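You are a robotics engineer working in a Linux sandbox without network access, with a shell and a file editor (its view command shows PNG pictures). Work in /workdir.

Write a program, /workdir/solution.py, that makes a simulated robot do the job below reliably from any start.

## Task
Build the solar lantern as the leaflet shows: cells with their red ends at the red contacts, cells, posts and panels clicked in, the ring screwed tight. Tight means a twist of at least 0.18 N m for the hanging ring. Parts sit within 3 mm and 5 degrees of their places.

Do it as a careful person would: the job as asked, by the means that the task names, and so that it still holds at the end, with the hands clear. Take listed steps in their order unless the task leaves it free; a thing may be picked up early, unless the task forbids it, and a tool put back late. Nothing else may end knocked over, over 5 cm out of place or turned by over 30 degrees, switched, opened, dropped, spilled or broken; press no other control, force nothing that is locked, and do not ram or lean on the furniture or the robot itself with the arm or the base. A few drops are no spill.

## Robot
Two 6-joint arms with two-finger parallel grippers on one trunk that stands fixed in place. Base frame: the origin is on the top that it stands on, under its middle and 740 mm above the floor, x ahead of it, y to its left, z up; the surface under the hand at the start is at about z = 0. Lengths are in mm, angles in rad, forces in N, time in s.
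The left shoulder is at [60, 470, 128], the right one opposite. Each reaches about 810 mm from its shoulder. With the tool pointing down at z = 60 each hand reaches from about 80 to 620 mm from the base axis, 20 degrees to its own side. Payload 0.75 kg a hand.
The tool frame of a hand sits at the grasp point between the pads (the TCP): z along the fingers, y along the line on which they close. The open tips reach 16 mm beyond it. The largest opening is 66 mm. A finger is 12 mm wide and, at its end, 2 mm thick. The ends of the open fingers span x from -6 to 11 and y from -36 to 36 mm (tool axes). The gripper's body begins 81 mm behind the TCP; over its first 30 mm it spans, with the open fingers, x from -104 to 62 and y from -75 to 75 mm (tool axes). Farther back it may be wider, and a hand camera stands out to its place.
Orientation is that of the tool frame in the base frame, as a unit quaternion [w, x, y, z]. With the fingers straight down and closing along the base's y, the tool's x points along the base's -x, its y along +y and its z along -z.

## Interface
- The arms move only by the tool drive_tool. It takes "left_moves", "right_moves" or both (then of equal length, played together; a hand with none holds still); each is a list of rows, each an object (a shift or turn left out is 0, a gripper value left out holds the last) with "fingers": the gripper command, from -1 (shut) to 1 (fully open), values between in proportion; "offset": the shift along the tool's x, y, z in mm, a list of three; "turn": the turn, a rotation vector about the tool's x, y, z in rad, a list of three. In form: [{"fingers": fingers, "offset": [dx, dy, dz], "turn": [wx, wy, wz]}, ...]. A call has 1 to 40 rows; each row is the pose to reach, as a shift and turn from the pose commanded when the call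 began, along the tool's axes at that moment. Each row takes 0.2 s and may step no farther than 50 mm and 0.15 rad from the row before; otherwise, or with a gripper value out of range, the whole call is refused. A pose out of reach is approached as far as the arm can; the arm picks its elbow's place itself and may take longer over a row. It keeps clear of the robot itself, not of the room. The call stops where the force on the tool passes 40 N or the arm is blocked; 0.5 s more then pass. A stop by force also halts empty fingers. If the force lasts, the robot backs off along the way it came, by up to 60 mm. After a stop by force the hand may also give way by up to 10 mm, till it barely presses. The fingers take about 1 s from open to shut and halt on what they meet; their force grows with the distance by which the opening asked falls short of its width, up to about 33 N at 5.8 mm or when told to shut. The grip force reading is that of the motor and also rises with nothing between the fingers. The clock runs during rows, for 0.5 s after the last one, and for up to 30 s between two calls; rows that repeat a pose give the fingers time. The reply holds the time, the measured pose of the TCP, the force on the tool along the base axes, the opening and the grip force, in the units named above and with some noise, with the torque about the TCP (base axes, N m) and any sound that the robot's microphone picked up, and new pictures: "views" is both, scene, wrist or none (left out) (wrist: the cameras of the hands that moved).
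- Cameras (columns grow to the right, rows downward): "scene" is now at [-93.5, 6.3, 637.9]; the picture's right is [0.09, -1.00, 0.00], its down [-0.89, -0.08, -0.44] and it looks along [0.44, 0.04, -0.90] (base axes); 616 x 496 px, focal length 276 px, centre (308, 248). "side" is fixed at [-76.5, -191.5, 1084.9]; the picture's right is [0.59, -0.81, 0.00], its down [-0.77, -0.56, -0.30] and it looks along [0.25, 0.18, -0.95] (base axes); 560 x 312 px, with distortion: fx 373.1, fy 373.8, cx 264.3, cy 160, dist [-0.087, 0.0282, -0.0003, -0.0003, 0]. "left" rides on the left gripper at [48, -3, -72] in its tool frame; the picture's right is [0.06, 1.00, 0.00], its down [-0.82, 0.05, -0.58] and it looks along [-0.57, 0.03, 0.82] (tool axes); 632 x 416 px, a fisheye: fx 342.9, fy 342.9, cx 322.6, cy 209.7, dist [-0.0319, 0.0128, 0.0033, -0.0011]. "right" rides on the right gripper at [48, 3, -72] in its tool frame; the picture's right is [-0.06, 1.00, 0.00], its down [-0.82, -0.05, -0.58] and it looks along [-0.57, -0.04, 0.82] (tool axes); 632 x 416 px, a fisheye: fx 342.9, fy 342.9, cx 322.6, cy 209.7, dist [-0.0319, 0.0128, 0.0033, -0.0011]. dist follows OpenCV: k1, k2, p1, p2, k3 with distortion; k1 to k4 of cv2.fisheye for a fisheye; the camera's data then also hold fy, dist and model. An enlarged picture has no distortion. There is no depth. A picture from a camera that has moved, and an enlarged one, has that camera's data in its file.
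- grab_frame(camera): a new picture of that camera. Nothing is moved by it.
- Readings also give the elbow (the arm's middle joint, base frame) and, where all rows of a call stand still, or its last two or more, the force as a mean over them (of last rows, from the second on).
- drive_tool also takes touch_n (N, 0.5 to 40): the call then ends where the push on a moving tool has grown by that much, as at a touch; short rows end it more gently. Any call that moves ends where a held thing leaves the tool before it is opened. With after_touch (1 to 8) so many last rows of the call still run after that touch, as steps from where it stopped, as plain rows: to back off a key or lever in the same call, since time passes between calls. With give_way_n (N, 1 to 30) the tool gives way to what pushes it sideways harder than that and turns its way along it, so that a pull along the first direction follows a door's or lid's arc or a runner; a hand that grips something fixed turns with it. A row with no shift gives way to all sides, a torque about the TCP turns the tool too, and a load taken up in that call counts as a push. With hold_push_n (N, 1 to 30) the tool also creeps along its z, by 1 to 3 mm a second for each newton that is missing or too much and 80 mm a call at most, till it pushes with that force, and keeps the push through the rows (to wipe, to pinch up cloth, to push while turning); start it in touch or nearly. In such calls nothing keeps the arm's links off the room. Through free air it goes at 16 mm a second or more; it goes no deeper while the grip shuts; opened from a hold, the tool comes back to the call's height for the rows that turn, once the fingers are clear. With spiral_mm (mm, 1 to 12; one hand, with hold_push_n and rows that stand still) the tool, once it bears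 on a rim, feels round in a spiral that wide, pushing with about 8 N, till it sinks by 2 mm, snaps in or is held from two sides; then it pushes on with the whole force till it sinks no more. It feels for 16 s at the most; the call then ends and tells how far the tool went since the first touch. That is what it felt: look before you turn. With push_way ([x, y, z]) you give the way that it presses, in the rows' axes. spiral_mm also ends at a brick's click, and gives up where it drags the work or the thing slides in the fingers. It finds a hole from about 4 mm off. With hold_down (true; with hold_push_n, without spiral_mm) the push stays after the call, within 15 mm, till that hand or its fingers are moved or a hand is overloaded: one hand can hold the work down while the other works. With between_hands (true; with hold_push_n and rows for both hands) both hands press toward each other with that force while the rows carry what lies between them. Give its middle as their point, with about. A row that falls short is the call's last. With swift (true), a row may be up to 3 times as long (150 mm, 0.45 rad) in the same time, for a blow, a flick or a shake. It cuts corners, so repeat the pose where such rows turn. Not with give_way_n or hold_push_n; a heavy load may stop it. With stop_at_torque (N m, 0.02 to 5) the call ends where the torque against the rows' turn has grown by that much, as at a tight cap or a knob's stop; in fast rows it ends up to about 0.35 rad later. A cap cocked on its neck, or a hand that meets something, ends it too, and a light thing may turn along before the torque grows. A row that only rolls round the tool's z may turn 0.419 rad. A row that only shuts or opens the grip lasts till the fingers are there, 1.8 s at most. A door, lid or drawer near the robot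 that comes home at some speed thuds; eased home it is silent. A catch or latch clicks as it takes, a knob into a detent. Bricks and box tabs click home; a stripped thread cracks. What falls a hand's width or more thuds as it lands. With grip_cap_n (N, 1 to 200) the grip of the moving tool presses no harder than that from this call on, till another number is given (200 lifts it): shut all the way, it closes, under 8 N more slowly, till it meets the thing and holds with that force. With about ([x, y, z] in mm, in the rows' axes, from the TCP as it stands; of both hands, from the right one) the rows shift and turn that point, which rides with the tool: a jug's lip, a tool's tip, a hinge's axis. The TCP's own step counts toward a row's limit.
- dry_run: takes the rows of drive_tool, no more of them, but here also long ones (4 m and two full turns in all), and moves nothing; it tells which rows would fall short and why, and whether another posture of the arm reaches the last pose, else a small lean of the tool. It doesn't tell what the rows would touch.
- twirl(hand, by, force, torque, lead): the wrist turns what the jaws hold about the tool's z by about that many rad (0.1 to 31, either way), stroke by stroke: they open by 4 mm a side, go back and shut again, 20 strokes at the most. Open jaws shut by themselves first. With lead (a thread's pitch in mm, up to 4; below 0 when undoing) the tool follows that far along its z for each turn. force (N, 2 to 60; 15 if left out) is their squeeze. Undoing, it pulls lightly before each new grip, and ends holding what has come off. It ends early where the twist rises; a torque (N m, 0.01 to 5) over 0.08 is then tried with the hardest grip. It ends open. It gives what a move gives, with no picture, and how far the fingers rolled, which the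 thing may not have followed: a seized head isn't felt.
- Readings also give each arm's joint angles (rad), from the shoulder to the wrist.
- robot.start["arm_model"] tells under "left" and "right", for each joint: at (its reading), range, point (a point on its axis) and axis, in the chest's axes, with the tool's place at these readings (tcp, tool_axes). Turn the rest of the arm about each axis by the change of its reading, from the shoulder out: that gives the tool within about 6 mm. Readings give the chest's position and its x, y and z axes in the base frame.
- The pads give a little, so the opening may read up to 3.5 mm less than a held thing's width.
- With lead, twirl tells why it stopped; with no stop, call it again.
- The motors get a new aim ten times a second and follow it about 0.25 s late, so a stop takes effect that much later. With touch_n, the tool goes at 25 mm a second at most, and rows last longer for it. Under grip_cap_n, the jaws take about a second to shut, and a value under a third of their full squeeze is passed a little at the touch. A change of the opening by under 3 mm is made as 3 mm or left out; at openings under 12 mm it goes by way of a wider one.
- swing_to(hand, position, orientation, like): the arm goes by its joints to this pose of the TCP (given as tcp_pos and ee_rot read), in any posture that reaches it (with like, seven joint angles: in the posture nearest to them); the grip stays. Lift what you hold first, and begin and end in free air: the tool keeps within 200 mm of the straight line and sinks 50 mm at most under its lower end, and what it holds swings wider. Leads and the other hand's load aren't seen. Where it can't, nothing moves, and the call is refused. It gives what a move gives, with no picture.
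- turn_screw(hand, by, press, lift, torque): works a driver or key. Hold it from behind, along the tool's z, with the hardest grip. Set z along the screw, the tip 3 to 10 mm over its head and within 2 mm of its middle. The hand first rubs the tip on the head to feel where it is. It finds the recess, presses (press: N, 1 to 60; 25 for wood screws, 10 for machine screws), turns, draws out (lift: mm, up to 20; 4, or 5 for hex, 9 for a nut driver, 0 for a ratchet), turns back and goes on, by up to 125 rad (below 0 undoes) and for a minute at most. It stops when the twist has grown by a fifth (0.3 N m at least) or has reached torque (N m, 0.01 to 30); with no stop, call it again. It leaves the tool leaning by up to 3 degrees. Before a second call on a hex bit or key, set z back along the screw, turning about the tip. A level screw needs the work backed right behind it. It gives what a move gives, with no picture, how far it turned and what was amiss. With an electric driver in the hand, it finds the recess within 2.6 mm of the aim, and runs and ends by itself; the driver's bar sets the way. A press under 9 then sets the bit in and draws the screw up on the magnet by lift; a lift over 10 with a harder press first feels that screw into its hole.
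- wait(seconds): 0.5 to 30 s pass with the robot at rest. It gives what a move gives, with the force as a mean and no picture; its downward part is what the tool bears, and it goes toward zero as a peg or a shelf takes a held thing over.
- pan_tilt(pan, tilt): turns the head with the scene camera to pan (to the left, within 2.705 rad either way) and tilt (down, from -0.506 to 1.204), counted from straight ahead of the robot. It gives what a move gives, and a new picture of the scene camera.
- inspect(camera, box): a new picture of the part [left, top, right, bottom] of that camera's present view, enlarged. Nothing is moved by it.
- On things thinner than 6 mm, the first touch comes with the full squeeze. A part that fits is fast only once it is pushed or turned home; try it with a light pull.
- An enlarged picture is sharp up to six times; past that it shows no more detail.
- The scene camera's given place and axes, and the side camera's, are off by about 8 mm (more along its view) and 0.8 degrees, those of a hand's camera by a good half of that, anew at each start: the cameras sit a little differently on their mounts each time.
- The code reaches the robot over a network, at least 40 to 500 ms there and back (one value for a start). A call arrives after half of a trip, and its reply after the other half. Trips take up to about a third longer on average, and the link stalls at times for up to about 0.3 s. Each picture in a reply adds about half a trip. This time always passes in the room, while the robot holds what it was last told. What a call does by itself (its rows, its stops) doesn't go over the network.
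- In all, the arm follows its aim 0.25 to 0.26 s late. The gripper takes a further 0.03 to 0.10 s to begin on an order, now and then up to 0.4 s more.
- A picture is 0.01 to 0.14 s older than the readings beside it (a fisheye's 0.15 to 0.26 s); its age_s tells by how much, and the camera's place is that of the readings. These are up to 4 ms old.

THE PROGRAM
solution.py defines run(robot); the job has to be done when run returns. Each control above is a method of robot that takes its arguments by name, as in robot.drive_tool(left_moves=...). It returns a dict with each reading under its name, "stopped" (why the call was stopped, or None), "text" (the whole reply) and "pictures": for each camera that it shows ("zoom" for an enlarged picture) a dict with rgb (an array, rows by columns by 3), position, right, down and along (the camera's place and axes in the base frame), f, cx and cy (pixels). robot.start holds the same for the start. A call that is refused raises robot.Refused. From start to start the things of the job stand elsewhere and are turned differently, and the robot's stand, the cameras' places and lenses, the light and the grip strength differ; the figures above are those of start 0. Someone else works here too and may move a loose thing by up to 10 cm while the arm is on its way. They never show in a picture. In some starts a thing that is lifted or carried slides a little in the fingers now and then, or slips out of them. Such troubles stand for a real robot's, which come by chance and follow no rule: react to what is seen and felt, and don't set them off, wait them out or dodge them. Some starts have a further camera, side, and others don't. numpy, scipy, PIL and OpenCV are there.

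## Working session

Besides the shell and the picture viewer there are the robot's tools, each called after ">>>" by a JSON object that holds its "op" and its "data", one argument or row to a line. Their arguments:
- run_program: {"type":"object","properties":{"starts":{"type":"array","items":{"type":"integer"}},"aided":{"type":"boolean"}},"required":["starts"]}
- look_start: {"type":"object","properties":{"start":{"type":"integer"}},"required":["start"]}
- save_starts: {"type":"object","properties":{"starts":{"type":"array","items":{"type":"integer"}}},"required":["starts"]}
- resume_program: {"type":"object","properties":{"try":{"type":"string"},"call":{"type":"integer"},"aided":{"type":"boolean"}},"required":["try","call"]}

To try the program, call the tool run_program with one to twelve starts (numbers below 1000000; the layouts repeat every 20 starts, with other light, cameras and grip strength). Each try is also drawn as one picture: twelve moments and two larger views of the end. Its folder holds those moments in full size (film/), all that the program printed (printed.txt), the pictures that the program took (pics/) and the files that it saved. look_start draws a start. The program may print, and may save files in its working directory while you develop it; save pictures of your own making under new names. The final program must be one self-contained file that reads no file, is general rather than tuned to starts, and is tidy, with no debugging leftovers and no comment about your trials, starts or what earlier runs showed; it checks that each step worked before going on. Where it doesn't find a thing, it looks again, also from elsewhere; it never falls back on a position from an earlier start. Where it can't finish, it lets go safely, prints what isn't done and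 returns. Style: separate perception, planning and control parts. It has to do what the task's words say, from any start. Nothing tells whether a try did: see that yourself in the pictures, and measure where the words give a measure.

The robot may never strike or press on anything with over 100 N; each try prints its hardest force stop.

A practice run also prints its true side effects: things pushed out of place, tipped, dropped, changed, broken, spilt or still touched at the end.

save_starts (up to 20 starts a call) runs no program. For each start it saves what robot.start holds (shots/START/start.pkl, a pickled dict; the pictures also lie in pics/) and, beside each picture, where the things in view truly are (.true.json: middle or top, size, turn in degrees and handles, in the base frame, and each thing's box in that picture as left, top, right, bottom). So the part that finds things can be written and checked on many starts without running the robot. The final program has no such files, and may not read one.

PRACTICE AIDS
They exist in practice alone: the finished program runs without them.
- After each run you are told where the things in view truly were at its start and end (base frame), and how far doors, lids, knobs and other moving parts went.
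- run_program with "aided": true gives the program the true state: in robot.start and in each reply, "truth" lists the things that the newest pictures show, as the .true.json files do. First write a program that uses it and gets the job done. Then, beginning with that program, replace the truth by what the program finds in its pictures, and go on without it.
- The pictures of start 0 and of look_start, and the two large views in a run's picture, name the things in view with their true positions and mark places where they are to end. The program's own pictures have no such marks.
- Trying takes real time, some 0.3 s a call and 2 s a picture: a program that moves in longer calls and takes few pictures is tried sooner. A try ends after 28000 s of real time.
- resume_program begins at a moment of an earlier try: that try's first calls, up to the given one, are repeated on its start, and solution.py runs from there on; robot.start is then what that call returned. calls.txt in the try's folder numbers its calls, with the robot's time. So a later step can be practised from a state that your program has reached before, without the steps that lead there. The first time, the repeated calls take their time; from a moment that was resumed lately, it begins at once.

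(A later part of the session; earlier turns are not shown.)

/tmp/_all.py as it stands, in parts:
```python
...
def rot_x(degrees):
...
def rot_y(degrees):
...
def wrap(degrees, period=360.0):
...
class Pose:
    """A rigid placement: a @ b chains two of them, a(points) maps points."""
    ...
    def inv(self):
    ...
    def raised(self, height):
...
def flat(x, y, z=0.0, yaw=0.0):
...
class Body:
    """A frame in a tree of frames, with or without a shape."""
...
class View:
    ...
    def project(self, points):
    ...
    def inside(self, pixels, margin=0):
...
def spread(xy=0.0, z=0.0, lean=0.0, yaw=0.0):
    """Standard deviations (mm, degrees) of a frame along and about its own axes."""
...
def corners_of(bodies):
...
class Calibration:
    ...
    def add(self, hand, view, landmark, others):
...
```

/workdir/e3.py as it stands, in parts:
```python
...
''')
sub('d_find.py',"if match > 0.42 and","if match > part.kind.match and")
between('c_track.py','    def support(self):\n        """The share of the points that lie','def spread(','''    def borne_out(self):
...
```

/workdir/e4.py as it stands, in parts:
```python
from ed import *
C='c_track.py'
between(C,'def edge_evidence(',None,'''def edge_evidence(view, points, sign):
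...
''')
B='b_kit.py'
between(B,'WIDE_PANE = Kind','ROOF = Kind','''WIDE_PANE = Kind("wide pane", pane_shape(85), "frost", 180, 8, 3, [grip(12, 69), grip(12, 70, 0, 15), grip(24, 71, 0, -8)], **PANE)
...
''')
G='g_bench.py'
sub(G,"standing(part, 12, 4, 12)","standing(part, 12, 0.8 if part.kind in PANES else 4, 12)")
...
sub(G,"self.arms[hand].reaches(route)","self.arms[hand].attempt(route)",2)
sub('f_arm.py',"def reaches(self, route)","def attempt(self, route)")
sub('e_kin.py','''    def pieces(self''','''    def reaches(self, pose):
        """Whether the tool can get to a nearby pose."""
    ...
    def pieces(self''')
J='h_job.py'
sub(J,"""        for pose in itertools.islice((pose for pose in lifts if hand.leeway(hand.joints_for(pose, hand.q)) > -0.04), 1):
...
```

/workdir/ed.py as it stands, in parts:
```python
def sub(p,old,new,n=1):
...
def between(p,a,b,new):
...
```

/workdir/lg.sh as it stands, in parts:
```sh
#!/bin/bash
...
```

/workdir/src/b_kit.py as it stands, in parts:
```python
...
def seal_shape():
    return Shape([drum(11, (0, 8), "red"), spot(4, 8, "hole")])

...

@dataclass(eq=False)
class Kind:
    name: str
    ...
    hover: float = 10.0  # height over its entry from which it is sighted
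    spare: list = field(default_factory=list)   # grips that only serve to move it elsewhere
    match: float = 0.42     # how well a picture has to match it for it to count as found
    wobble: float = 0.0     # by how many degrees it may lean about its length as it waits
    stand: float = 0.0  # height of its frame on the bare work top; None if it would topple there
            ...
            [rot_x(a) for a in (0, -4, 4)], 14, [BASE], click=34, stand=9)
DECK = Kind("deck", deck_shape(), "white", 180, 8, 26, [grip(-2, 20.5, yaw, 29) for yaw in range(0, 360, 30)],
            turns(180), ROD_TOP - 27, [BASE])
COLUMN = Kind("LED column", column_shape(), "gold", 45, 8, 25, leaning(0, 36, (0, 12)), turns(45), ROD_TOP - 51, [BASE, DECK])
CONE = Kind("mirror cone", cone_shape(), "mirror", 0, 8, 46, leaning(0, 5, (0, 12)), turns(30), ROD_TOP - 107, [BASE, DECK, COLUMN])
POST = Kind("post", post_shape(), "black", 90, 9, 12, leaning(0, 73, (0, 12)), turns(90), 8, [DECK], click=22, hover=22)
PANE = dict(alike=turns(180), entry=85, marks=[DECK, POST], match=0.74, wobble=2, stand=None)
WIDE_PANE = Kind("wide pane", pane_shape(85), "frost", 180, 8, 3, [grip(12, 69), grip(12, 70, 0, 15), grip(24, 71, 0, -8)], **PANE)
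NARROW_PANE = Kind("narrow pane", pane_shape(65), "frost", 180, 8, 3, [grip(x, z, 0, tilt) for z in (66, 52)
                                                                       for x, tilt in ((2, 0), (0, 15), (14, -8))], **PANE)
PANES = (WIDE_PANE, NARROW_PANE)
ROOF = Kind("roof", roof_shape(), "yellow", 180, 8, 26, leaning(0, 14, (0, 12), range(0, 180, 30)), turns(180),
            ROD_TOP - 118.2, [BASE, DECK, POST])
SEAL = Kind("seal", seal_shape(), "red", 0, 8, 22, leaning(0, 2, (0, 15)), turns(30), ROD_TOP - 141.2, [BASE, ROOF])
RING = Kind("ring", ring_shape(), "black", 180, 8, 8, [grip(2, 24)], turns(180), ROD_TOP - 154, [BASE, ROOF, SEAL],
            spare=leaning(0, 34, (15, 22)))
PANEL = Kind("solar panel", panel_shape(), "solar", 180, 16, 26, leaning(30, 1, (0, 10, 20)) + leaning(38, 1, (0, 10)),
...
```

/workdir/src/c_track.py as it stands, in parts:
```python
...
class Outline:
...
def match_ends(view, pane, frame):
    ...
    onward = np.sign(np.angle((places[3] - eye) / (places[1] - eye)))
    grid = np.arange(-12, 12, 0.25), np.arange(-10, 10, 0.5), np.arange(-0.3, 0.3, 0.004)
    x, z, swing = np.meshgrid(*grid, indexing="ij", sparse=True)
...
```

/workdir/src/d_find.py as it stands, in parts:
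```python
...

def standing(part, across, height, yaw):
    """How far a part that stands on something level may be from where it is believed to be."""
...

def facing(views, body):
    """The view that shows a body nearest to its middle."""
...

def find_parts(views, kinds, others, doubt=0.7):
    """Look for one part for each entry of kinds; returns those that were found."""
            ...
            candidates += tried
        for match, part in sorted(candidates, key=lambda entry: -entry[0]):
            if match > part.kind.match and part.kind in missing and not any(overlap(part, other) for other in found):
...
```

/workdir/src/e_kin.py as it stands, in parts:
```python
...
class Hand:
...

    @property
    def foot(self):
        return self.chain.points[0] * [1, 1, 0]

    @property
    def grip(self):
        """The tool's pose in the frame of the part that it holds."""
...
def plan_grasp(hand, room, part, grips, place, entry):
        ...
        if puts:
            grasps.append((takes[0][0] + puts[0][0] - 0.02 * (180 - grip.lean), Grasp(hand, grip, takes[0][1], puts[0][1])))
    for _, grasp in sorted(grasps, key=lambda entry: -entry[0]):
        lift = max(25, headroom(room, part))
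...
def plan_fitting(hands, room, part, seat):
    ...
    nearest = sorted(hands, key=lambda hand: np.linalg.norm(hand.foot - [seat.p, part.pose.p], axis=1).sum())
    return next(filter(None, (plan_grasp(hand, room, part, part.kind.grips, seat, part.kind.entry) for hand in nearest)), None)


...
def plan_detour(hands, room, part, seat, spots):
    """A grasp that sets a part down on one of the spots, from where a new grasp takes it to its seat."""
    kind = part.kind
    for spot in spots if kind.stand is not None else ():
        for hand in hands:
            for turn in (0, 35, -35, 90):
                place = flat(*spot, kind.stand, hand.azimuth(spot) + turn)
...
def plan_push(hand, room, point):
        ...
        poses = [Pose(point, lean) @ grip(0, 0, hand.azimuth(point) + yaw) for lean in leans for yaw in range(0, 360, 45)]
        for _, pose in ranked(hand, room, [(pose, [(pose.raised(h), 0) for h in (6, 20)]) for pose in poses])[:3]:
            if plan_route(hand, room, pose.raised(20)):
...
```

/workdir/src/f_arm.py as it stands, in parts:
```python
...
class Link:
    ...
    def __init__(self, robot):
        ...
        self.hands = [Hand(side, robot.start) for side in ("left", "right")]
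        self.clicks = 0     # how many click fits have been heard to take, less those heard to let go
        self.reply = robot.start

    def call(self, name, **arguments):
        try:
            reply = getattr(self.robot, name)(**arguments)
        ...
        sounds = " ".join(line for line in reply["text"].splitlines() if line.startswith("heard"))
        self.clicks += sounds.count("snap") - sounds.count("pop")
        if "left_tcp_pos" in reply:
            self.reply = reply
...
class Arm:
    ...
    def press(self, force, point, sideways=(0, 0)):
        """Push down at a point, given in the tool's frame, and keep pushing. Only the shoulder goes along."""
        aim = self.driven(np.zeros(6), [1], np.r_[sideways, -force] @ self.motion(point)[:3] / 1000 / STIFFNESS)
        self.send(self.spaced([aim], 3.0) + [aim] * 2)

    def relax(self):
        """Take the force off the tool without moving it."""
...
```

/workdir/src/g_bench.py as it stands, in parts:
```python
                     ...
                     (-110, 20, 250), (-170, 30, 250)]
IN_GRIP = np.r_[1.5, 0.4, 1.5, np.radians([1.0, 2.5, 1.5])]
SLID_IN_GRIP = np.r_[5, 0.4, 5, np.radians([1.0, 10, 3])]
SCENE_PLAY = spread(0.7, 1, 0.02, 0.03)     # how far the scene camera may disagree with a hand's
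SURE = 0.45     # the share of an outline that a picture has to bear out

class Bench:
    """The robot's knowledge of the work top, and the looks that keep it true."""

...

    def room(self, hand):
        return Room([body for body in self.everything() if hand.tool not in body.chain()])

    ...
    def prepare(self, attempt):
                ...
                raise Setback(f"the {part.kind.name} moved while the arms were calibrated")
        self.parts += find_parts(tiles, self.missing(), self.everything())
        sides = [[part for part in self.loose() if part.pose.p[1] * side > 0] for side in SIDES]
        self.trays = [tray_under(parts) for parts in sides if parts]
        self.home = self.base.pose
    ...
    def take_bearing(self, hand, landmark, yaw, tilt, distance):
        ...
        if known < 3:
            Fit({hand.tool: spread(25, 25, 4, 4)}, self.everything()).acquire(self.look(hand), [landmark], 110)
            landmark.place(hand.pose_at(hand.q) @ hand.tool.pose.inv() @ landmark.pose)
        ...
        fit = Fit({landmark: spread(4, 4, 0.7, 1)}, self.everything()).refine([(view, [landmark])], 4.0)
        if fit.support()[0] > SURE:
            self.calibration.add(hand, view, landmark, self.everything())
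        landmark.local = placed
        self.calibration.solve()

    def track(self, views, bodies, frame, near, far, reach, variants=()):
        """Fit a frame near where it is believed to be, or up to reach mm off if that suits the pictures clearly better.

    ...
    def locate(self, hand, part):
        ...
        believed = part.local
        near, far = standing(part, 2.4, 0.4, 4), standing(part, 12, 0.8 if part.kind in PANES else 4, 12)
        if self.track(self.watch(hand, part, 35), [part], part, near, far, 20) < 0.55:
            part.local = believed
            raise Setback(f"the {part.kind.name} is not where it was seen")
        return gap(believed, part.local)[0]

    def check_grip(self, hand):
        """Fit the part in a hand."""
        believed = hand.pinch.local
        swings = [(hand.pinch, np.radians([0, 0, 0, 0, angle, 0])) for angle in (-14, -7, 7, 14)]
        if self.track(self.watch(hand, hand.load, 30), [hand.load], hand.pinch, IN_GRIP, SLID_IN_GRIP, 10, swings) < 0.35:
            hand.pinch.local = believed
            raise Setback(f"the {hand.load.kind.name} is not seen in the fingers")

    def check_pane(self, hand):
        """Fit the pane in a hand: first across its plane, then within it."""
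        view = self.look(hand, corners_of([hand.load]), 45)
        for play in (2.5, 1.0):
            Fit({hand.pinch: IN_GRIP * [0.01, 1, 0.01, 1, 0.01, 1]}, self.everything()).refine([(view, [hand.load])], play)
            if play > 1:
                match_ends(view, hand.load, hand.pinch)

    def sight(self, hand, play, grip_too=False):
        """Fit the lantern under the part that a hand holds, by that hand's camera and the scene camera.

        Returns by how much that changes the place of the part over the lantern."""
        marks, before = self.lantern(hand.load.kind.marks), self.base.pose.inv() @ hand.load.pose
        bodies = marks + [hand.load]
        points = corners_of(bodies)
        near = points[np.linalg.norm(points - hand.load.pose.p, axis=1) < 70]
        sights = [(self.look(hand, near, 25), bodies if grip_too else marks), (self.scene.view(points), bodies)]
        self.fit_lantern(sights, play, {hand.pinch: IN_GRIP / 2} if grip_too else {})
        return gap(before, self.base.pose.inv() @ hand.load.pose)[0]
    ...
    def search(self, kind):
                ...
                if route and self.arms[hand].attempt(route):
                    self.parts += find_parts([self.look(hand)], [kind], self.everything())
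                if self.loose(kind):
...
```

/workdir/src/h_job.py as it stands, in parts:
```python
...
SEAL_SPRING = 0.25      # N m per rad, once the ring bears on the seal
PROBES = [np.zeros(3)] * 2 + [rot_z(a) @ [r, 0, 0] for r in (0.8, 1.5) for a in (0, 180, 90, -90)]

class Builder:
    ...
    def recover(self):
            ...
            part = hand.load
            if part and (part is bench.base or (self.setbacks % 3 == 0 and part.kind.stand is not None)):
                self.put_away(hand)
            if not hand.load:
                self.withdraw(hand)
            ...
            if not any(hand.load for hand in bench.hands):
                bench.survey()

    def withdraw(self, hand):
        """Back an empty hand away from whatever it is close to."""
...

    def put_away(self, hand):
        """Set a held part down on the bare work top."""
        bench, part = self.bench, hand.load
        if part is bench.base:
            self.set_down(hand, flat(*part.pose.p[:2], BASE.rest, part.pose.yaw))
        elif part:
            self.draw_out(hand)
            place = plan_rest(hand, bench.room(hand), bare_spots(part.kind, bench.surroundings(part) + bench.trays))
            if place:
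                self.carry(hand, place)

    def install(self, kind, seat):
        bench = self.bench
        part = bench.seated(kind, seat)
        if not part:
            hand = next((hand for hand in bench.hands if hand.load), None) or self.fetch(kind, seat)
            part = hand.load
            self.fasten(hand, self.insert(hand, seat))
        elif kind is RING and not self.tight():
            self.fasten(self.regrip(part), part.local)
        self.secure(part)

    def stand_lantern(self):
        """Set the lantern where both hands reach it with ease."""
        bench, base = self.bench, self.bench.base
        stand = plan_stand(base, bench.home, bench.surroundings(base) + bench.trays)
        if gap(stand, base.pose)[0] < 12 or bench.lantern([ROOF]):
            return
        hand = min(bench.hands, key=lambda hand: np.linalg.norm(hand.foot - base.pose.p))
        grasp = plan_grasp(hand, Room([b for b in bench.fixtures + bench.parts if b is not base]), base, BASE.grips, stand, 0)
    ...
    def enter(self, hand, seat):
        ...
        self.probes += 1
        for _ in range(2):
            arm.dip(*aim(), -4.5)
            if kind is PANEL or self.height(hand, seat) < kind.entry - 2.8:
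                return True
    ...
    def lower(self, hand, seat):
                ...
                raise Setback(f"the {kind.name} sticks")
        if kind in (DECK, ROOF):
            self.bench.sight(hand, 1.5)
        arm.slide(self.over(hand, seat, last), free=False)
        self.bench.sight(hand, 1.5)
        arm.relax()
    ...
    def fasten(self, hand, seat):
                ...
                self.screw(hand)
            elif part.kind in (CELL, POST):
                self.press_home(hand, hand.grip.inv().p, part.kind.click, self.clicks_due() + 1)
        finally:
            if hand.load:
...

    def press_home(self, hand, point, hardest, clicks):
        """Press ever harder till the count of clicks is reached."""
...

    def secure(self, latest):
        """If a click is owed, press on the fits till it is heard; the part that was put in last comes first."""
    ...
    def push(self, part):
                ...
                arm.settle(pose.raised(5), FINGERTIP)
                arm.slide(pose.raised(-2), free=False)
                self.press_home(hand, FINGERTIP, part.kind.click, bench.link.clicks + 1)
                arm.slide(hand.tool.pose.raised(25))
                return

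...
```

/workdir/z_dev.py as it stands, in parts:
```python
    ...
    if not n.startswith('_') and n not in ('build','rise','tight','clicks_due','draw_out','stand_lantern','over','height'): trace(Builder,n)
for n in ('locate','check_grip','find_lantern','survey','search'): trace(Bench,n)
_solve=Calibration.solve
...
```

```bash
cd /workdir && W=175 ./lg.sh 037_start27 2 3 | sed -n '14,64p' | grep -v "> "; echo; W=175 ./lg.sh 037_start38 15 15r1 | grep -v "> " | sed -n '/insert\|fetch right\|fetch left/,$p' | head -44
```

```text
[226] < slide (105.5,-206.8,43.6 y29.2 l151.2) miss [0.02 -0.38 -0.07][-0.18 -0.16 -0.22] F[1.7 1.6 2.9] w38.0
[228] < slide (105.4,-207.6,67.7 y28.8 l151.3) miss [-1.46 -1.69 -0.01][-0.4 0.39 0.22] F[0.7 -1.9 -5. ] w25.1
[231] < fetch right 
[233] < travel (200.0,21.7,200.8 y-134.8 l151.1) miss [0.91 -0.06 -0.67][-0.03 0.17 0.38] F[-2.6 -10.2 -3. ] w25.1 load(0.2,0.1,165.3 y-179.6 l0.2)
[239] R [93, 94] base 0.90/845, deck 0.86/465 ; base -1.0 -0.7 0.0 |-0.2 -0.1 0.0
[240] < slide (198.9,21.1,202.5 y-135.2 l149.8) miss [0.66 2.01 -0.58][0.21 0.09 0.18] F[2.4 11.7 1.7] w25.1 load(-1.1,0.3,166.4 y-179.8 l1.4)
[241] < slide (198.9,21.1,202.5 y-135.2 l149.8) miss [0.16 -0.99 -2.17][-0.13 0.02 0.04] F[1.4 9.7 1. ] w25.1 load(1.9,-1.0,164.8 y-180.0 l1.1)
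[242] < slide (198.9,21.1,202.5 y-135.2 l149.8) miss [0.67 -0.5 -1.98][-0.09 -0.05 -0.08] F[-1.6 -10.1 -4.4] w25.1 load(1.6,-0.3,165.0 y179.9 l1.1)
[243] < dip (199.2,22.5,191.6 y-134.8 l150.8) 7 miss [-0.36 -0.24 4.81] droop[1.1 -1.39] F[-1.6 -5.5 -1.4] w25.1 load(0.3,-0.9,160.8 y179.9 l0.8)
[246] R [95, 96] base 0.90/845, deck 0.93/235 ; base -0.4 0.1 0.2 |-0.2 -0.1 0.0
[247] < dip (199.2,22.9,191.8 y-134.7 l150.8) 3.50 miss [-0.13 0.19 1.71] droop[1.89 -2.52] F[-1.2 -4.4 -1.6] w25.1 load(-0.1,-0.6,157.7 y-179.7 l0.5)
[248] < dip (199.2,22.9,191.8 y-134.7 l150.8) -4.50 miss [0.39 1.07 -6.48] droop[1.89 -2.52] F[-1.1 -6.3 -1. ] w25.1 load(-0.8,0.2,149.5 y179.9 l0.3)
[248] < enter True 
[249] < slide (199.2,22.9,179.8 y-134.7 l150.8) miss [-0.18 0.73 0.73][0.06 0.17 0.36] F[2.2 11.3 0.9] w25.1 load(-0.7,-0.5,144.7 y-179.6 l0.2)
[250] < slide (199.2,22.9,156.8 y-134.7 l150.8) miss [0.8 0.43 -0.25][0.04 -0.24 -0.11] F[1.3 0.1 3.4] w25.1 load(-0.1,0.7,120.8 y179.9 l0.2)
[251] < slide (199.2,22.9,121.8 y-134.7 l150.8) miss [1.35 0.64 -0.7 ][0.1 -0.21 -0.22] F[1. 0.2 3.8] w25.1 load(-0.2,1.4,85.3 y179.8 l0.2)
[252] < slide (199.2,22.9,68.8 y-134.7 l150.8) miss [1.47 0.17 -1.31][0.18 -0.11 -0.18] F[1.1 2. 3.3] w24.7 load(0.2,1.5,31.7 y179.8 l0.2)
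[255] R [97, 98] base 0.80/346, deck 0.19/44 ; base 0.7 1.9 0.3 |-0.0 -0.1 0.0
[256] < slide (201.1,22.8,55.8 y-134.7 l150.7) miss [-0.26 0.46 6.46][0.61 -0.18 -0.13] F[-3.1 -1.1 12.7] w24.7 load(-0.8,0.1,26.5 y179.9 l0.6)
[259] R [99, 100] base 0.81/553, deck 0.21/49 ; base 0.1 0.1 -0.3 |0.1 -0.1 0.1
[260] < relax F[-0.5 -3.1 -2.5] w24.7 load(-1.1,0.0,27.1 y179.8 l0.7)
[260] < lower False 
[261] < slide (201.1,22.7,68.2 y-134.6 l150.6) miss [0.25 -0.26 0.33][0.2 0.07 0.14] F[-0.8 -0.8 -6. ] w24.7 load(0.2,0.2,33.3 y-179.9 l0.2)
[264] R [101, 102] base 0.66/831, deck 0.16/37 ; base -0.6 0.2 -0.3 |0.1 -0.1 0.1
[265] < slide (201.1,23.2,55.2 y-134.5 l150.5) miss [-0.26 0.23 6.62][0.94 0.03 -0.19] F[-1.9 -8. 11.6] w24.7 load(-0.8,-0.0,26.7 y179.8 l0.9)
[268] R [103, 104] base 0.81/552, deck 0.20/46 ; base 0.2 0.2 -0.5 |0.1 -0.1 0.0
[269] < relax F[-0.3 -0.8 -1.1] w24.7 load(-1.1,-0.1,27.0 y179.7 l1.0)
[269] < lower False 
[270] < slide (201.3,23.2,68.1 y-134.4 l150.6) miss [-0.3 0.8 1.42][-0. 0.08 -0.05] F[-1.2 -0.4 -4.7] w24.7 load(-0.8,-0.1,34.4 y180.0 l0.1)
[273] R [105, 106] base 0.71/696, deck 0.15/35 ; base -0.2 -0.2 -0.1 |0.1 -0.1 0.1
[274] < slide (201.0,23.2,55.4 y-134.4 l150.5) miss [1.04 1.1 6.35][0.47 -0.57 0.1 ] F[-3.1 -3.6 12.1] w24.7 load(-1.0,1.7,26.4 y-179.9 l0.7)
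[277] R [107, 108] base 0.69/521, deck 0.21/48 ; base -0.4 0.7 -0.2 |0.0 -0.1 -0.1
[278] < relax F[0.1 2.5 0.8] w24.7 load(-0.9,1.1,26.6 y-179.8 l0.9)
[278] < lower False 
[278] ! insert the deck doesn't go home
[278] ! install the deck doesn't go home
[278] === STEP 2r1 call 278

[739] < fetch left 
[741] < travel (203.2,26.5,211.1 y-94.3 l179.3) miss [1.07 1.25 1. ][0.1 0.05 0.27] F[-3. 9.5 -4.5] w4.0 load(-0.9,1.4,171.0 y-23.6 l0.3)
[747] R [243, 244] base 0.83/297, roof 0.79/370, seal 0.51/80, ring 0.84/120 ; base -2.0 -1.0 1.6 |-0.1 -0.1 0.1
[748] < slide (200.8,30.1,212.5 y-92.3 l178.0) miss [1.81 0.89 -0.95][0.25 0.14 0.14] F[4.9 -10.8 3. ] w4.0 load(-1.4,2.0,170.0 y-23.8 l1.0)
[749] < slide (200.8,30.1,212.5 y-92.3 l178.0) miss [0.14 -0.29 0.91][-0.26 -0.19 0.12] F[2.5 -5.1 0. ] w4.0 load(-0.4,0.1,171.9 y-23.8 l1.6)
[750] < dip (201.4,28.3,201.6 y-92.3 l179.3) 7 miss [-0.02 1.76 8.09] droop[0.16 -1.58] F[-1.3 2.9 0.9] w4.0 load(-1.7,0.5,168.1 y-23.9 l0.9)
[753] R [245, 246] base 0.83/295, roof 0.85/422, seal 0.31/48, ring 0.82/14 ; base -0.2 0.5 0.2 |-0.2 -0.1 -0.0
[754] < dip (201.9,28.7,200.2 y-92.4 l179.3) 3.50 miss [-0.02 0.3 4.24] droop[0.73 -2.74] F[-0.7 3.5 0.8] w4.0 load(-0.3,0.1,164.2 y-24.0 l0.5)
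[755] < dip (201.9,28.7,200.2 y-92.4 l179.3) -4.50 miss [0.1 -0.62 -1.23] droop[0.73 -2.74] F[-0.5 1. 3. ] w4.0 load(0.6,-0.1,158.8 y-23.8 l0.4)
[756] < dip (201.9,28.7,200.2 y-92.4 l179.3) -4.50 miss [-0.17 -0.84 -1.92] droop[0.73 -2.74] F[0.2 -0.3 3.1] w4.0 load(0.7,-0.5,158.1 y-24.0 l0.3)
[757] < slide (201.7,27.8,210.2 y-92.5 l179.4) miss [-0.22 0.55 -0.43][-0.02 -0.01 -0.01] F[-2.6 9.8 -4.8] w4.0 load(0.2,-0.5,169.6 y-24.0 l0.3)
[757] < enter False 
[763] R [249, 250] base 0.84/299, roof 0.77/366, seal 0.50/80, ring 0.81/114 ; base 0.0 -0.7 1.6 |-0.2 -0.1 -0.0
[764] < slide (200.6,30.3,212.5 y-91.8 l178.2) miss [0.64 0.12 -0.84][0.4 0.02 0.02] F[4.6 -9.7 1.8] w4.0 load(-1.1,0.7,170.1 y-23.9 l0.9)
[765] < dip (201.2,28.5,201.5 y-91.8 l179.6) 7 miss [0.11 1.9 5.06] droop[-0.77 -3.32] F[-2.4 6.6 -2.6] w4.0 load(-1.7,0.7,165.1 y-23.9 l0.4)
[768] R [251, 252] base 0.84/299, roof 0.77/361, seal 0.50/78, ring 0.88/14 ; base -0.0 0.1 1.8 |-0.2 -0.1 0.0
[769] < dip (201.3,28.5,201.7 y-91.8 l179.6) 3.50 miss [0.25 0.96 1.99] droop[-1.27 -4.03] F[-1.4 5.6 -1. ] w4.0 load(-0.8,0.5,162.0 y-23.7 l0.3)
[770] < dip (201.3,28.5,201.7 y-91.8 l179.6) -4.50 miss [0.14 -0.12 -2.58] droop[-1.27 -4.03] F[0.4 -1.4 3.7] w4.0 load(0.2,0.1,157.4 y-23.8 l0.1)
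[771] < dip (201.3,28.5,201.7 y-91.8 l179.6) -4.50 miss [0.14 -0.34 -2.78] droop[-1.27 -4.03] F[-0.1 -0.4 3.3] w4.0 load(0.4,0.0,157.2 y-23.8 l0.1)
[772] < slide (201.5,28.2,211.7 y-91.8 l179.5) miss [-0.42 0.65 -0.18][0.05 0.02 -0.03] F[-2.6 9.2 -4.6] w4.0 load(-0.4,-0.2,169.8 y-23.9 l0.1)
[772] < enter False 
[778] R [255, 256] base 0.83/297, roof 0.85/433, seal 0.28/43, ring 0.79/113 ; base -0.1 0.4 0.4 |-0.2 -0.1 0.0
[779] < slide (201.9,30.3,211.6 y-91.9 l178.6) miss [-1.27 -0.37 -0.08][0.21 0.21 0.05] F[3.4 -11.7 3.2] w4.0 load(-0.9,-0.7,170.9 y-23.8 l1.0)
[780] < slide (201.9,30.3,211.6 y-91.9 l178.6) miss [-0.18 0.22 0.12][0.2 0.17 0.07] F[1.5 -8.1 1.3] w4.0 load(-1.1,0.6,171.1 y-23.8 l1.0)
[781] < dip (202.5,28.5,200.6 y-91.9 l180.0) 7 miss [-0.63 1.11 8.22] droop[-0.89 -4.64] F[-0.7 4.3 -0.6] w4.0 load(-1.0,0.5,168.2 y-24.1 l0.8)
[784] R [257, 258] base 0.84/301, roof 0.85/411, seal 0.31/48, ring 1.00/16 ; base -0.2 0.0 0.3 |-0.2 -0.1 -0.0
[785] < dip (202.5,28.7,200.6 y-91.9 l179.9) 3.50 miss [-0.71 0.67 5.1 ] droop[-0.17 -3.84] F[-0.8 0.4 2. ] w4.0 load(-0.6,0.3,165.1 y-24.1 l0.4)
[786] < dip (202.5,28.7,200.6 y-91.9 l179.9) -4.50 miss [-0.36 -0.48 -0.76] droop[-0.17 -3.84] F[-0.3 -1.5 4. ] w4.0 load(0.6,0.2,159.2 y-24.0 l0.1)
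[787] < dip (202.5,28.7,200.6 y-91.9 l179.9) -4.50 miss [-0.35 -0.91 -1.16] droop[-0.17 -3.84] F[0.2 -1.8 5. ] w4.0 load(1.0,0.1,158.8 y-23.8 l0.1)
[788] < slide (202.3,27.8,210.6 y-91.9 l179.8) miss [-0.02 1.04 -1.76][0.2 -0.05 -0.01] F[-2.6 7.5 -4.4] w4.0 load(-0.1,0.5,168.2 y-23.9 l0.3)
[788] < enter False 
[788] ! insert the ring doesn't enter
[788] ! install the ring doesn't enter
[788] === STEP 15r1 call 788
[789] === STEP 15 call 789 real 1159 setbacks 1
[790] < travel (201.9,27.4,210.8 y-94.3 l179.9) miss [-0.06 1.35 1.28][0.04 -0.02 -0.16] F[-2.8 9.4 -3.8] w4.0 load(-1.3,0.3,171.3 y-26.4 l0.3)
[796] R [262, 263] base 0.83/297, roof 0.85/424, seal 0.34/54, ring 0.87/122 ; base -1.1 0.5 0.3 |-0.2 -0.1 0.1
[797] < slide (200.4,30.6,211.6 y-94.1 l178.6) miss [0.29 0.93 -0.66][0.11 0.12 0.07] F[3.6 -12.2 2.9] w4.0 load(-2.0,-0.2,170.3 y-26.2 l1.2)
[798] < dip (200.9,28.8,200.6 y-94.1 l179.8) 7 miss [-0.66 2.2 5.34] droop[-0.23 -3.91] F[-2.5 5.7 -0.8] w4.0 load(-2.5,-0.7,165.3 y-26.4 l0.7)
[801] R [264, 265] base 0.84/302, roof 0.84/408, seal 0.37/57, ring 1.00/16 ; base 0.4 -0.2 0.3 |-0.2 -0.1 -0.0
[802] < dip (200.9,28.3,200.6 y-94.1 l179.8) 3.50 miss [0.3 1.9 3.52] droop[-2.11 -1.21] F[-0.7 3.4 -0.2] w4.0 load(-1.9,0.1,163.5 y-26.1 l0.7)
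[803] < dip (200.9,28.3,200.6 y-94.1 l179.8) -4.50 miss [0.52 -1.08 -4.54] droop[-2.11 -1.21] F[-0.9 5.1 -0.6] w4.0 load(0.9,-0.6,155.5 y-26.2 l0.2)
[803] < enter True 
[804] < slide (201.7,28.3,191.6 y-94.1 l179.8) miss [-0.11 -1. 4.34][-0.54 0.02 0.08] F[2.3 -9.3 8.2] w3.6 load(1.3,-0.6,155.3 y-26.2 l0.5)
```

```bash
cd /workdir && cat > e5.py <<'E'
from ed import *
# --- pressing
sub('f_arm.py','''        self.clicks = 0     # how many click fits have been heard to take, less those heard to let go
''','''        self.snaps = self.pops = 0      # how often a click fit has been heard to take, and to let go
''')
sub('f_arm.py','''    def call(self, name, **arguments):
''','''    @property
    def clicks(self):
        return self.snaps - self.pops

    def call(self, name, **arguments):
''')
sub('f_arm.py','''        self.clicks += sounds.count("snap") - sounds.count("pop")
''','''        self.snaps, self.pops = self.snaps + sounds.count("snap"), self.pops + sounds.count("pop")
''')
sub('f_arm.py','''        """Push down at a point, given in the tool's frame, and keep pushing. Only the shoulder goes along."""
''','''        """Push down at a point, given in the tool's frame, and keep pushing. Only the shoulder goes along.

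        Returns the force as it reads."""
''')
sub('f_arm.py','''        self.send(self.spaced([aim], 3.0) + [aim] * 2)
''','''        self.send(self.spaced([aim], 3.0) + [aim] * 2)
        return np.linalg.norm(self.link.reply[f"{self.hand.side}_force"])
''')
sub('h_job.py','''            elif part.kind in (CELL, POST):
                self.press_home(hand, hand.grip.inv().p, part.kind.click, self.clicks_due() + 1)
''','''            elif part.kind in (CELL, POST) and bench.link.clicks <= self.clicks_due():
                self.press_home(hand, hand.grip.inv().p, part.kind.click)
''')
between('h_job.py','    def press_home(','    def secure(','''    def press_home(self, hand, point, hardest):
        """Press ever harder till a click is heard."""
        arm, link = self.bench.arms[hand], self.bench.link
        start, snaps, drift = hand.tool.pose(point), link.snaps, np.zeros(2)
        for force in np.arange(6, hardest + 1, 4):
            felt = arm.press(force, point, -1.5 * drift)
            drift = (hand.tool.pose(point) - start)[:2]
            if link.snaps > snaps or felt > FIRMEST or np.linalg.norm(drift) > 4:
                break
        arm.relax()

''')
sub('h_job.py','''                arm.slide(pose.raised(-2), free=False)
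                self.press_home(hand, FINGERTIP, part.kind.click, bench.link.clicks + 1)
''','''                arm.slide(pose.raised(-2), free=False)
                if bench.link.clicks < self.clicks_due():
                    self.press_home(hand, FINGERTIP, part.kind.click)
''')
sub('h_job.py','''PROBES =''','''FIRMEST = 33.0          # N, short of the force at which the arm stops itself
PROBES =''')
sub('e_kin.py','''for h in (6, 20)]) for pose in poses])[:3]:''','''for h in (6, 20)]) for pose in poses], -2.5)[:3]:''')
# --- dips
sub('h_job.py','''        for _ in range(2):
            arm.dip(*aim(), -4.5)
''','''        for depth in (4.5, 7):
            arm.dip(*aim(), -depth)
''')
sub('b_kit.py','ROD_TOP - 154,','ROD_TOP - 153.2,')
sub('h_job.py','''        if kind in (DECK, ROOF):
            self.bench.sight(hand, 1.5)
''','''        if kind in (DECK, ROOF):
            self.bench.check_grip(hand)
            self.bench.sight(hand, 1.5)
''')
# --- swing in the grip
sub('b_kit.py','''    wobble: float = 0.0''','''    swing: float = 1.0      # how prone it is to swing between the fingers
    wobble: float = 0.0''')
sub('b_kit.py','''turns(30), ROD_TOP - 141.2, [BASE, ROOF])''','''turns(30), ROD_TOP - 141.2, [BASE, ROOF], swing=0.05)''')
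sub('b_kit.py','spot(4, 8, "hole")','spot(3.7, 8, "hole")')
sub('g_bench.py','''IN_GRIP = np.r_[1.5, 0.4, 1.5, np.radians([1.0, 2.5, 1.5])]
SLID_IN_GRIP = np.r_[5, 0.4, 5, np.radians([1.0, 10, 3])]
''','')
sub('g_bench.py','''class Bench:
''','''def in_grip(kind, slide=1.5, yaw=1.5):
    """How far a part may lie between the fingers from where it is believed to lie."""
    return np.r_[slide, 0.4, slide, np.radians([1.0, 1.8 * slide * kind.swing, yaw])]


class Bench:
''')
between('g_bench.py','    def check_grip(','    def sight(','''    def check_grip(self, hand):
        """Fit the part in a hand."""
        believed, kind = hand.pinch.local, hand.load.kind
        swings = [(hand.pinch, np.radians([0, 0, 0, 0, angle * kind.swing, 0])) for angle in (-14, -7, 7, 14)]
        if self.track(self.watch(hand, hand.load, 30), [hand.load], hand.pinch, in_grip(kind), in_grip(kind, 5, 3), 10, swings) < 0.35:
            hand.pinch.local = believed
            raise Setback(f"the {kind.name} is not seen in the fingers")

    def check_pane(self, hand):
        """Fit the pane in a hand: first across its plane, then within it."""
        believed, pane = hand.pinch.local, hand.load
        view = self.look(hand, corners_of([pane]), 45)

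        def across(play):
            return Fit({hand.pinch: in_grip(pane.kind) * [0.01, 1, 0.01, 1, 0.01, 1]}, self.everything()).refine([(view, [pane])], play)

        across(2.5)
        match_ends(view, pane, hand.pinch)
        if across(1.0).support()[0] < SURE:
            hand.pinch.local = believed
            raise Setback(f"the {pane.kind.name} is not seen in the fingers")

''')
sub('g_bench.py','{hand.pinch: IN_GRIP / 2}','{hand.pinch: in_grip(hand.load.kind) / 2}')
sub('c_track.py','np.arange(-10, 10, 0.5)','np.arange(-8, 16, 0.5)')
# --- grips
between('b_kit.py','WIDE_PANE = ','PANES = ','''WIDE_PANE = Kind("wide pane", pane_shape(85), "frost", 180, 8, 3,
                 [grip(x, 69, 0, tilt) for x, tilt in ((0, 8), (0, 15), (12, 0), (24, -8))], **PANE)
NARROW_PANE = Kind("narrow pane", pane_shape(65), "frost", 180, 8, 3,
                   [grip(x, 60, 0, tilt) for x, tilt in ((0, 0), (0, 15), (14, -8))], **PANE)
''')
sub('e_kin.py','''            grasps.append((takes[0][0] + puts[0][0] - 0.02 * (180 - grip.lean), Grasp(hand, grip, takes[0][1], puts[0][1])))
''','''            awkward = 0.02 * (180 - grip.lean) + 0.1 * np.linalg.norm(grip(FINGERTIP)[:2])
            grasps.append((takes[0][0] + puts[0][0] - awkward, Grasp(hand, grip, takes[0][1], puts[0][1])))
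''')
sub('b_kit.py','grip(-2, 20.5, yaw, 29)','grip(-2, 19.5, yaw, 29)')
sub('b_kit.py','leaning(0, 14, (0, 12), range(0, 180, 30))','leaning(0, 12, (0, 12), range(0, 180, 30))')
sub('b_kit.py','leaning(0, 5, (0, 12)), turns(30), ROD_TOP - 107','leaning(0, 3, (0, 12)), turns(30), ROD_TOP - 107')
# --- calibration
sub('g_bench.py','''[landmark], 110)''','''[landmark], 110, tries=5)''')
sub('g_bench.py','''        if fit.support()[0] > SURE:
            self.calibration.add(hand, view, landmark, self.everything())
        landmark.local = placed
        self.calibration.solve()
''','''        if fit.support()[0] > SURE:
            self.calibration.add(hand, view, landmark, self.everything())
        landmark.local = placed
        if self.calibration.solve().max() > 6:
            self.calibration.sightings.pop()
            self.calibration.solve()
''')
# --- squaring a pane
sub('h_job.py','''            if part and (part is bench.base or (self.setbacks % 3 == 0 and part.kind.stand is not None)):
                self.put_away(hand)
''','''            if part and part.kind in PANES:
                self.square_up(hand)
            elif part and (part is bench.base or self.setbacks % 3 == 0):
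                self.put_away(hand)
''')
between('h_job.py','    def put_away(','    def install(','''    def put_away(self, hand):
        """Set a held part down on the bare work top."""
        bench, part = self.bench, hand.load
        if part is bench.base:
            self.set_down(hand, flat(*part.pose.p[:2], BASE.rest, part.pose.yaw))
        elif part:
            self.carry(hand, self.resting_place(hand))

    def resting_place(self, hand):
        self.draw_out(hand)
        place = plan_rest(hand, self.bench.room(hand), self.bench.spots(hand.load))
        if not place:
            raise Setback(f"there is no room to set the {hand.load.kind.name} down")
        return place

    def square_up(self, hand):
        """Stand a held pane on the work top and ease the grip, so that it settles upright between the fingers."""
        arm, pane = self.bench.arms[hand], hand.load
        hand.pinch.local = PINCH
        place = self.resting_place(hand)
        arm.travel(self.bench.room(hand), place.raised(30) @ hand.grip)
        arm.slide(place.raised(3) @ hand.grip, 5.0, free=False)
        arm.jaws(pane.kind.width + 5)
        arm.settle(place @ hand.grip, FINGERTIP)
        arm.jaws(0)
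        pane.place(flat(*pane.pose.p[:2], 0, pane.pose.yaw))
        arm.slide(hand.tool.pose.raised(15))

''')
sub('h_job.py','bare_spots(part.kind, bench.surroundings(part) + bench.trays))','bench.spots(part))')
sub('g_bench.py','''    def room(self, hand):
''','''    def spots(self, part):
        return bare_spots(part.kind, self.surroundings(part) + self.trays)

    def room(self, hand):
''')
E
python3 e5.py && sed -i "s/for n in ('locate','check_grip',/for n in ('locate','check_grip','check_pane',/" z_dev.py && (python3 t_pl2.py 0 > p0.txt & python3 t_pl2.py 1 > p1.txt; wait); sort -n p0.txt p1.txt
```

```text
0 [202.  14.] -71 NONE-cel wl0 wl0 nl0 nl0 NONE-rin 7s
1 [205.  25.] -77 wl0 wl0 nl0 nl0 8s
2 [205.  25.] -110 wl0 wl0 nl0 nl0 9s
3 [205.  25.] -92 wl0 wl0 nl0 nl0 8s
4 [205.  25.] -90 wl0 wl0 nl0 nl0 9s
5 [205.  25.] -101 wl0 wl0 nl0 nl0 9s
6 [205.  25.] -81 wl0 wl0 nl0 nl0 9s
7 [205.  25.] -73 wl0 wl0 nl0 nl0 8s
8 [205.  25.] -106 wl0 wl0 nl0 nl0 8s
9 [205.  25.] -76 wl0 wl0 nl0 nl0 8s
10 [205.  25.] -53 wl0 wl0 nl0 nl0 15s
11 [205.  25.] -100 wl0 wl0 nl0 nl0 8s
12 [205.  25.] -105 wl0 wl0 nl0 nl0 8s
13 [205.  25.] -106 wl0 wl0 nl0 nl0 8s
14 [205.  25.] -71 wl0 wl0 nl0 nl0 NONE-rin 7s
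15 [205.  25.] -107 wl0 wl0 nl0 nl0 8s
16 [205.  25.] -106 wl0 wl0 nl0 nl0 7s
17 [205.  20.] -93 wl0 wl0 nl0 nl0 8s
18 [205.  25.] -72 wl0 wl0 nl0 nl0 7s
19 [205.  25.] -89 wl0 wl0 nl0 nl0 8s
```

```bash
cd /workdir && cat > e6.py <<'E'
from ed import *
sub('g_bench.py','''        if fit.support()[0] > SURE:
            self.calibration.add(hand, view, landmark, self.everything())
        landmark.local = placed
        if self.calibration.solve().max() > 6:
''','''        seen = fit.support()[0] > SURE
        if seen:
            self.calibration.add(hand, view, landmark, self.everything())
        landmark.local = placed
        if seen and self.calibration.solve().max() > 6:
''')
sub('h_job.py','''            if part and part.kind in PANES:
                self.square_up(hand)
            elif part and (part is bench.base or self.setbacks % 3 == 0):
''','''            if part and part.kind in PANES:
                if self.setbacks % 2:
                    self.square_up(hand)
            elif part and (part is bench.base or self.setbacks % 3 == 0):
''')
sub('h_job.py','''                bench.survey()
''','''                bench.survey()
                bench.check_seat(*STEPS[self.done])
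''')
# --- toppled parts
sub('b_kit.py','''    spare: list = field(default_factory=list)   # grips that only serve to move it elsewhere
''','''    spare: list = field(default_factory=list)   # grips for where the usual ones won't do
    falls: list = field(default_factory=list)   # its poses when it has toppled
''')
sub('b_kit.py','''@dataclass(eq=False)
class Kind''','''def lying(height, middle, turns):
    """Poses of a toppled part, whose axis has its middle at some height over the work top or a tray."""
    return [Pose([0, 0, height + 4], R) @ Pose([0, 0, -middle]) for R in turns]


@dataclass(eq=False)
class Kind''')
sub('b_kit.py','''turns(45), ROD_TOP - 51, [BASE, DECK])''','''turns(45), ROD_TOP - 51, [BASE, DECK],
              spare=leaning(-4, 26, (40, 50)), falls=lying(12, 28, [rot_y(90)]))''')
sub('b_kit.py','''click=22, hover=22)''','''click=22, hover=22,
            spare=leaning(-1, 52, (40, 50)), falls=lying(6, 46, [rot_y(90), rot_y(-90)]))''')
sub('b_kit.py','''spare=leaning(0, 34, (15, 22)))''','''spare=leaning(0, 34, (15, 22)) + [flat(s * 14.9, 0) @ side for s in SIDES for side in leaning(-2, 26, [45], [90])],
            falls=lying(11.2, 14, [rot_x(102), rot_x(-102)]))''')
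between('d_find.py','def standing(','def facing(','''def standing(part, across, height, yaw, lean=0.3):
    """How far a part that rests on something level may be from where it is believed to be."""
    level = spread(across, height, lean, yaw * (part.kind.period > 0)).reshape(2, 3)
    return np.sqrt(level ** 2 @ part.pose.R ** 2).ravel() + np.radians([0, 0, 0, part.kind.wobble, 0, 0])


''')
between('d_find.py','def find_parts(','        for match, part in sorted(candidates','''def candidates(views, kind, rest, others, doubt, count):
    """The likeliest places of a kind of part that rests in a certain way, as (match, part)."""
    places = [(score, pose, view) for view in views for score, pose in sweep(view, kind, rest, others)]
    tried = []
    for _, pose, view in sorted(places, key=lambda entry: -entry[0]):
        part = Part(kind, pose)
        if (len(tried) < count and view.inside(view.project(corners_of([part]))).mean() > 0.7
                and all(np.linalg.norm(part.centre - other.centre) > (20 if match > 0.55 else 4) for match, other in tried)):
            tried.append((confirm(view, part, others, doubt), part))
    return tried


def find_parts(views, kinds, others, doubt=0.7, toppled=False):
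    """Look for one part for each entry of kinds; returns those that were found."""
    found, missing = [], list(kinds)
    for _ in range(2):
        tried = [entry for kind in dict.fromkeys(missing) for rest in [flat(0, 0, kind.rest)] + kind.falls * toppled
                 for entry in candidates(views, kind, rest, others + found, doubt, 4 + 2 * missing.count(kind))]
''')
sub('d_find.py','sorted(candidates, key','sorted(tried, key')
sub('g_bench.py','''standing(part, 12, 0.8 if part.kind in PANES else 4, 12)''','''standing(part, 12, *((0.8, 12) if part.kind in PANES else (6, 12, 3)))''')
sub('g_bench.py','''        self.parts += find_parts(tiles, self.missing(), self.everything())

    def search(''','''        self.parts += find_parts(tiles, self.missing(), self.everything(), toppled=True)

    def check_seat(self, kind, seat):
        """A part that is missing may have dropped into its seat, or nearly so."""
        if kind not in self.missing() or self.seated(kind, seat):
            return
        place = self.base.pose @ seat
        view = self.scene.view(place(kind.shape.vertices), 20)
        trials = [Part(kind, place @ flat(0, 0, 0, yaw)) for yaw in range(0, max(kind.period, 1), 10)]
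        match, part = max(((confirm(view, part, self.everything(), 2), part) for part in trials), key=lambda entry: entry[0])
        if match > 0.55 and np.linalg.norm(part.pose.p - place.p) < 8:
            self.parts.append(part)
            turn = (place.inv() @ part.pose).yaw
            if kind is RING or abs(wrap(turn, max(kind.period, 1))) < 3:
                part.parent, part.local = self.base, seat @ flat(0, 0, 0, turn * (kind is RING))

    def search(''')
sub('g_bench.py','''find_parts([self.look(hand)], [kind], self.everything())''','''find_parts([self.look(hand)], [kind], self.everything(), toppled=True)''')
sub('g_bench.py','''            part.local = believed
            raise Setback(f"the {part.kind.name} is not where it was seen")''','''            part.local = believed
            if part in self.loose():
                self.parts.remove(part)
            raise Setback(f"the {part.kind.name} is not where it was seen")''')
sub('e_kin.py','''    return next(filter(None, (plan_grasp(hand, room, part, part.kind.grips, seat, part.kind.entry) for hand in nearest)), None)
''','''    kind = part.kind
    grips = kind.spare if part.pose.lean > 45 and kind in (COLUMN, POST) else kind.grips
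    return next(filter(None, (plan_grasp(hand, room, part, grips, seat, kind.entry) for hand in nearest)), None)
''')
E
python3 e6.py && cat > t_ly.py <<'E'
exec(open('/workdir/t_plan.py').read().split("if __name__")[0])
rng=np.random.default_rng(int(sys.argv[1]))
for st in (3,10) if sys.argv[1]=='0' else (14,8):
    hands,parts=world(st); base=parts[0]; fix=[Body(foot_shape(),Pose(h.foot)) for h in hands]+[Body(mast_shape()),Body(leaflet_shape(),flat(345,0))]
    base.local=plan_stand(base,base.pose,fix+parts[1:])
    for kind,seat in STEPS:
        part=min([p for p in parts if p.kind is kind and p.parent is None],key=lambda p:abs(p.pose.p[1]))
        others=[p for p in parts+fix if p is not part]; room=Room(others); home=part.pose
        if kind.falls and (kind is not POST or seat.p[0]*seat.p[1]>0):
            out=[]; t=time.time()
            while len(out)<8:
                xy=home.p[:2]+(base.pose.p[:2]-home.p[:2])*rng.uniform(0,.8)+rng.normal(0,30,2)
                part.local=flat(*xy,0,rng.uniform(0,360))@kind.falls[0]
                if room.clearance([(part.shape,part.pose)])<1: continue
                g=plan_fitting(hands,room,part,base.pose@seat)
                d=None if g else plan_detour(hands,room,part,base.pose@seat,bare_spots(kind,others)[:12])
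                out.append(g.hand.side[0] if g else 'D' if d else f'NONE{ps(part.pose)}')
            print(st,kind.name,' '.join(out),f'{time.time()-t:.0f}s',flush=True)
        part.parent=base; part.local=seat
E
(timeout 500 python3 t_ly.py 0 > p0.txt 2>&1 & timeout 500 python3 t_ly.py 1 > p1.txt 2>&1; wait); cat p0.txt p1.txt
```

```text
3 LED column NONE(198,-133,16 y6) NONE(236,-86,16 y152) r NONE(273,-59,16 y179) r r NONE(199,-145,16 y84) r 71s
3 post D NONE(130,93,10 y6) NONE(137,97,10 y24) D NONE(141,48,10 y104) D NONE(103,180,10 y16) NONE(188,96,10 y99) 67s
3 post NONE(125,202,10 y-49) l l NONE(183,155,10 y-43) NONE(148,179,10 y-27) l NONE(100,161,10 y-7) NONE(168,224,10 y-118) 60s
3 ring NONE(80,-309,18 y-14) NONE(63,-292,18 y23) D NONE(148,-190,18 y-30) NONE(81,-311,18 y-47) NONE(93,-176,18 y-117) NONE(150,-223,18 y-177) D 36s
10 LED column r r r r r r r r 3s
10 post l NONE(140,184,10 y-36) NONE(260,170,10 y-149) NONE(119,122,10 y6) NONE(154,163,10 y-90) NONE(141,111,10 y70) NONE(107,157,10 y-22) NONE(104,245,10 y-3) 78s
10 post l NONE(200,135,10 y82) NONE(232,148,10 y-167) NONE(204,167,10 y-135) NONE(179,84,10 y103) l l NONE(106,309,10 y17) 48s
10 ring NONE(101,-295,18 y-142) NONE(143,-273,18 y-66) D NONE(102,-334,18 y-152) NONE(188,-181,18 y-117) D D NONE(110,-183,18 y-57) 33s
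14 LED column r r NONE(165,-90,16 y100) NONE(258,-97,16 y14) r NONE(239,-114,16 y69) r r 70s
14 post NONE(106,218,10 y-70) NONE(190,195,10 y-118) NONE(162,109,10 y-122) NONE(117,164,10 y-61) NONE(173,148,10 y135) NONE(189,161,10 y143) NONE(156,184,10 y-68) NONE(106,134,10 y-1) 99s
14 post NONE(131,227,10 y93) NONE(228,124,10 y135) NONE(120,178,10 y102) NONE(76,273,10 y-10) NONE(216,173,10 y-145) NONE(112,93,10 y28) NONE(204,150,10 y-171) NONE(143,75,10 y83) 87s
14 ring NONE(177,-165,18 y-135) NONE(132,-163,18 y142) D NONE(135,-224,18 y-10) D D NONE(142,-285,18 y-70) D 31s
8 LED column r NONE(215,-60,16 y-169) r NONE(199,-118,16 y48) r r NONE(277,-304,16 y-137) r 62s
8 post NONE(127,211,10 y-70) r NONE(146,111,10 y64) D NONE(127,106,10 y77) NONE(235,118,10 y-175) D NONE(178,171,10 y-60) 62s
8 post NONE(130,336,10 y-27) NONE(162,183,10 y73) NONE(141,256,10 y44) l NONE(190,94,10 y71) NONE(170,232,10 y90) NONE(155,298,10 y138) NONE(119,243,10 y-19) 80s
```

```bash
cd /workdir && python3 build.py z_dev.py x_job.py && python3 -c "import ast;ast.parse(open('solution.py').read())"
```

```text
2530 lines
```

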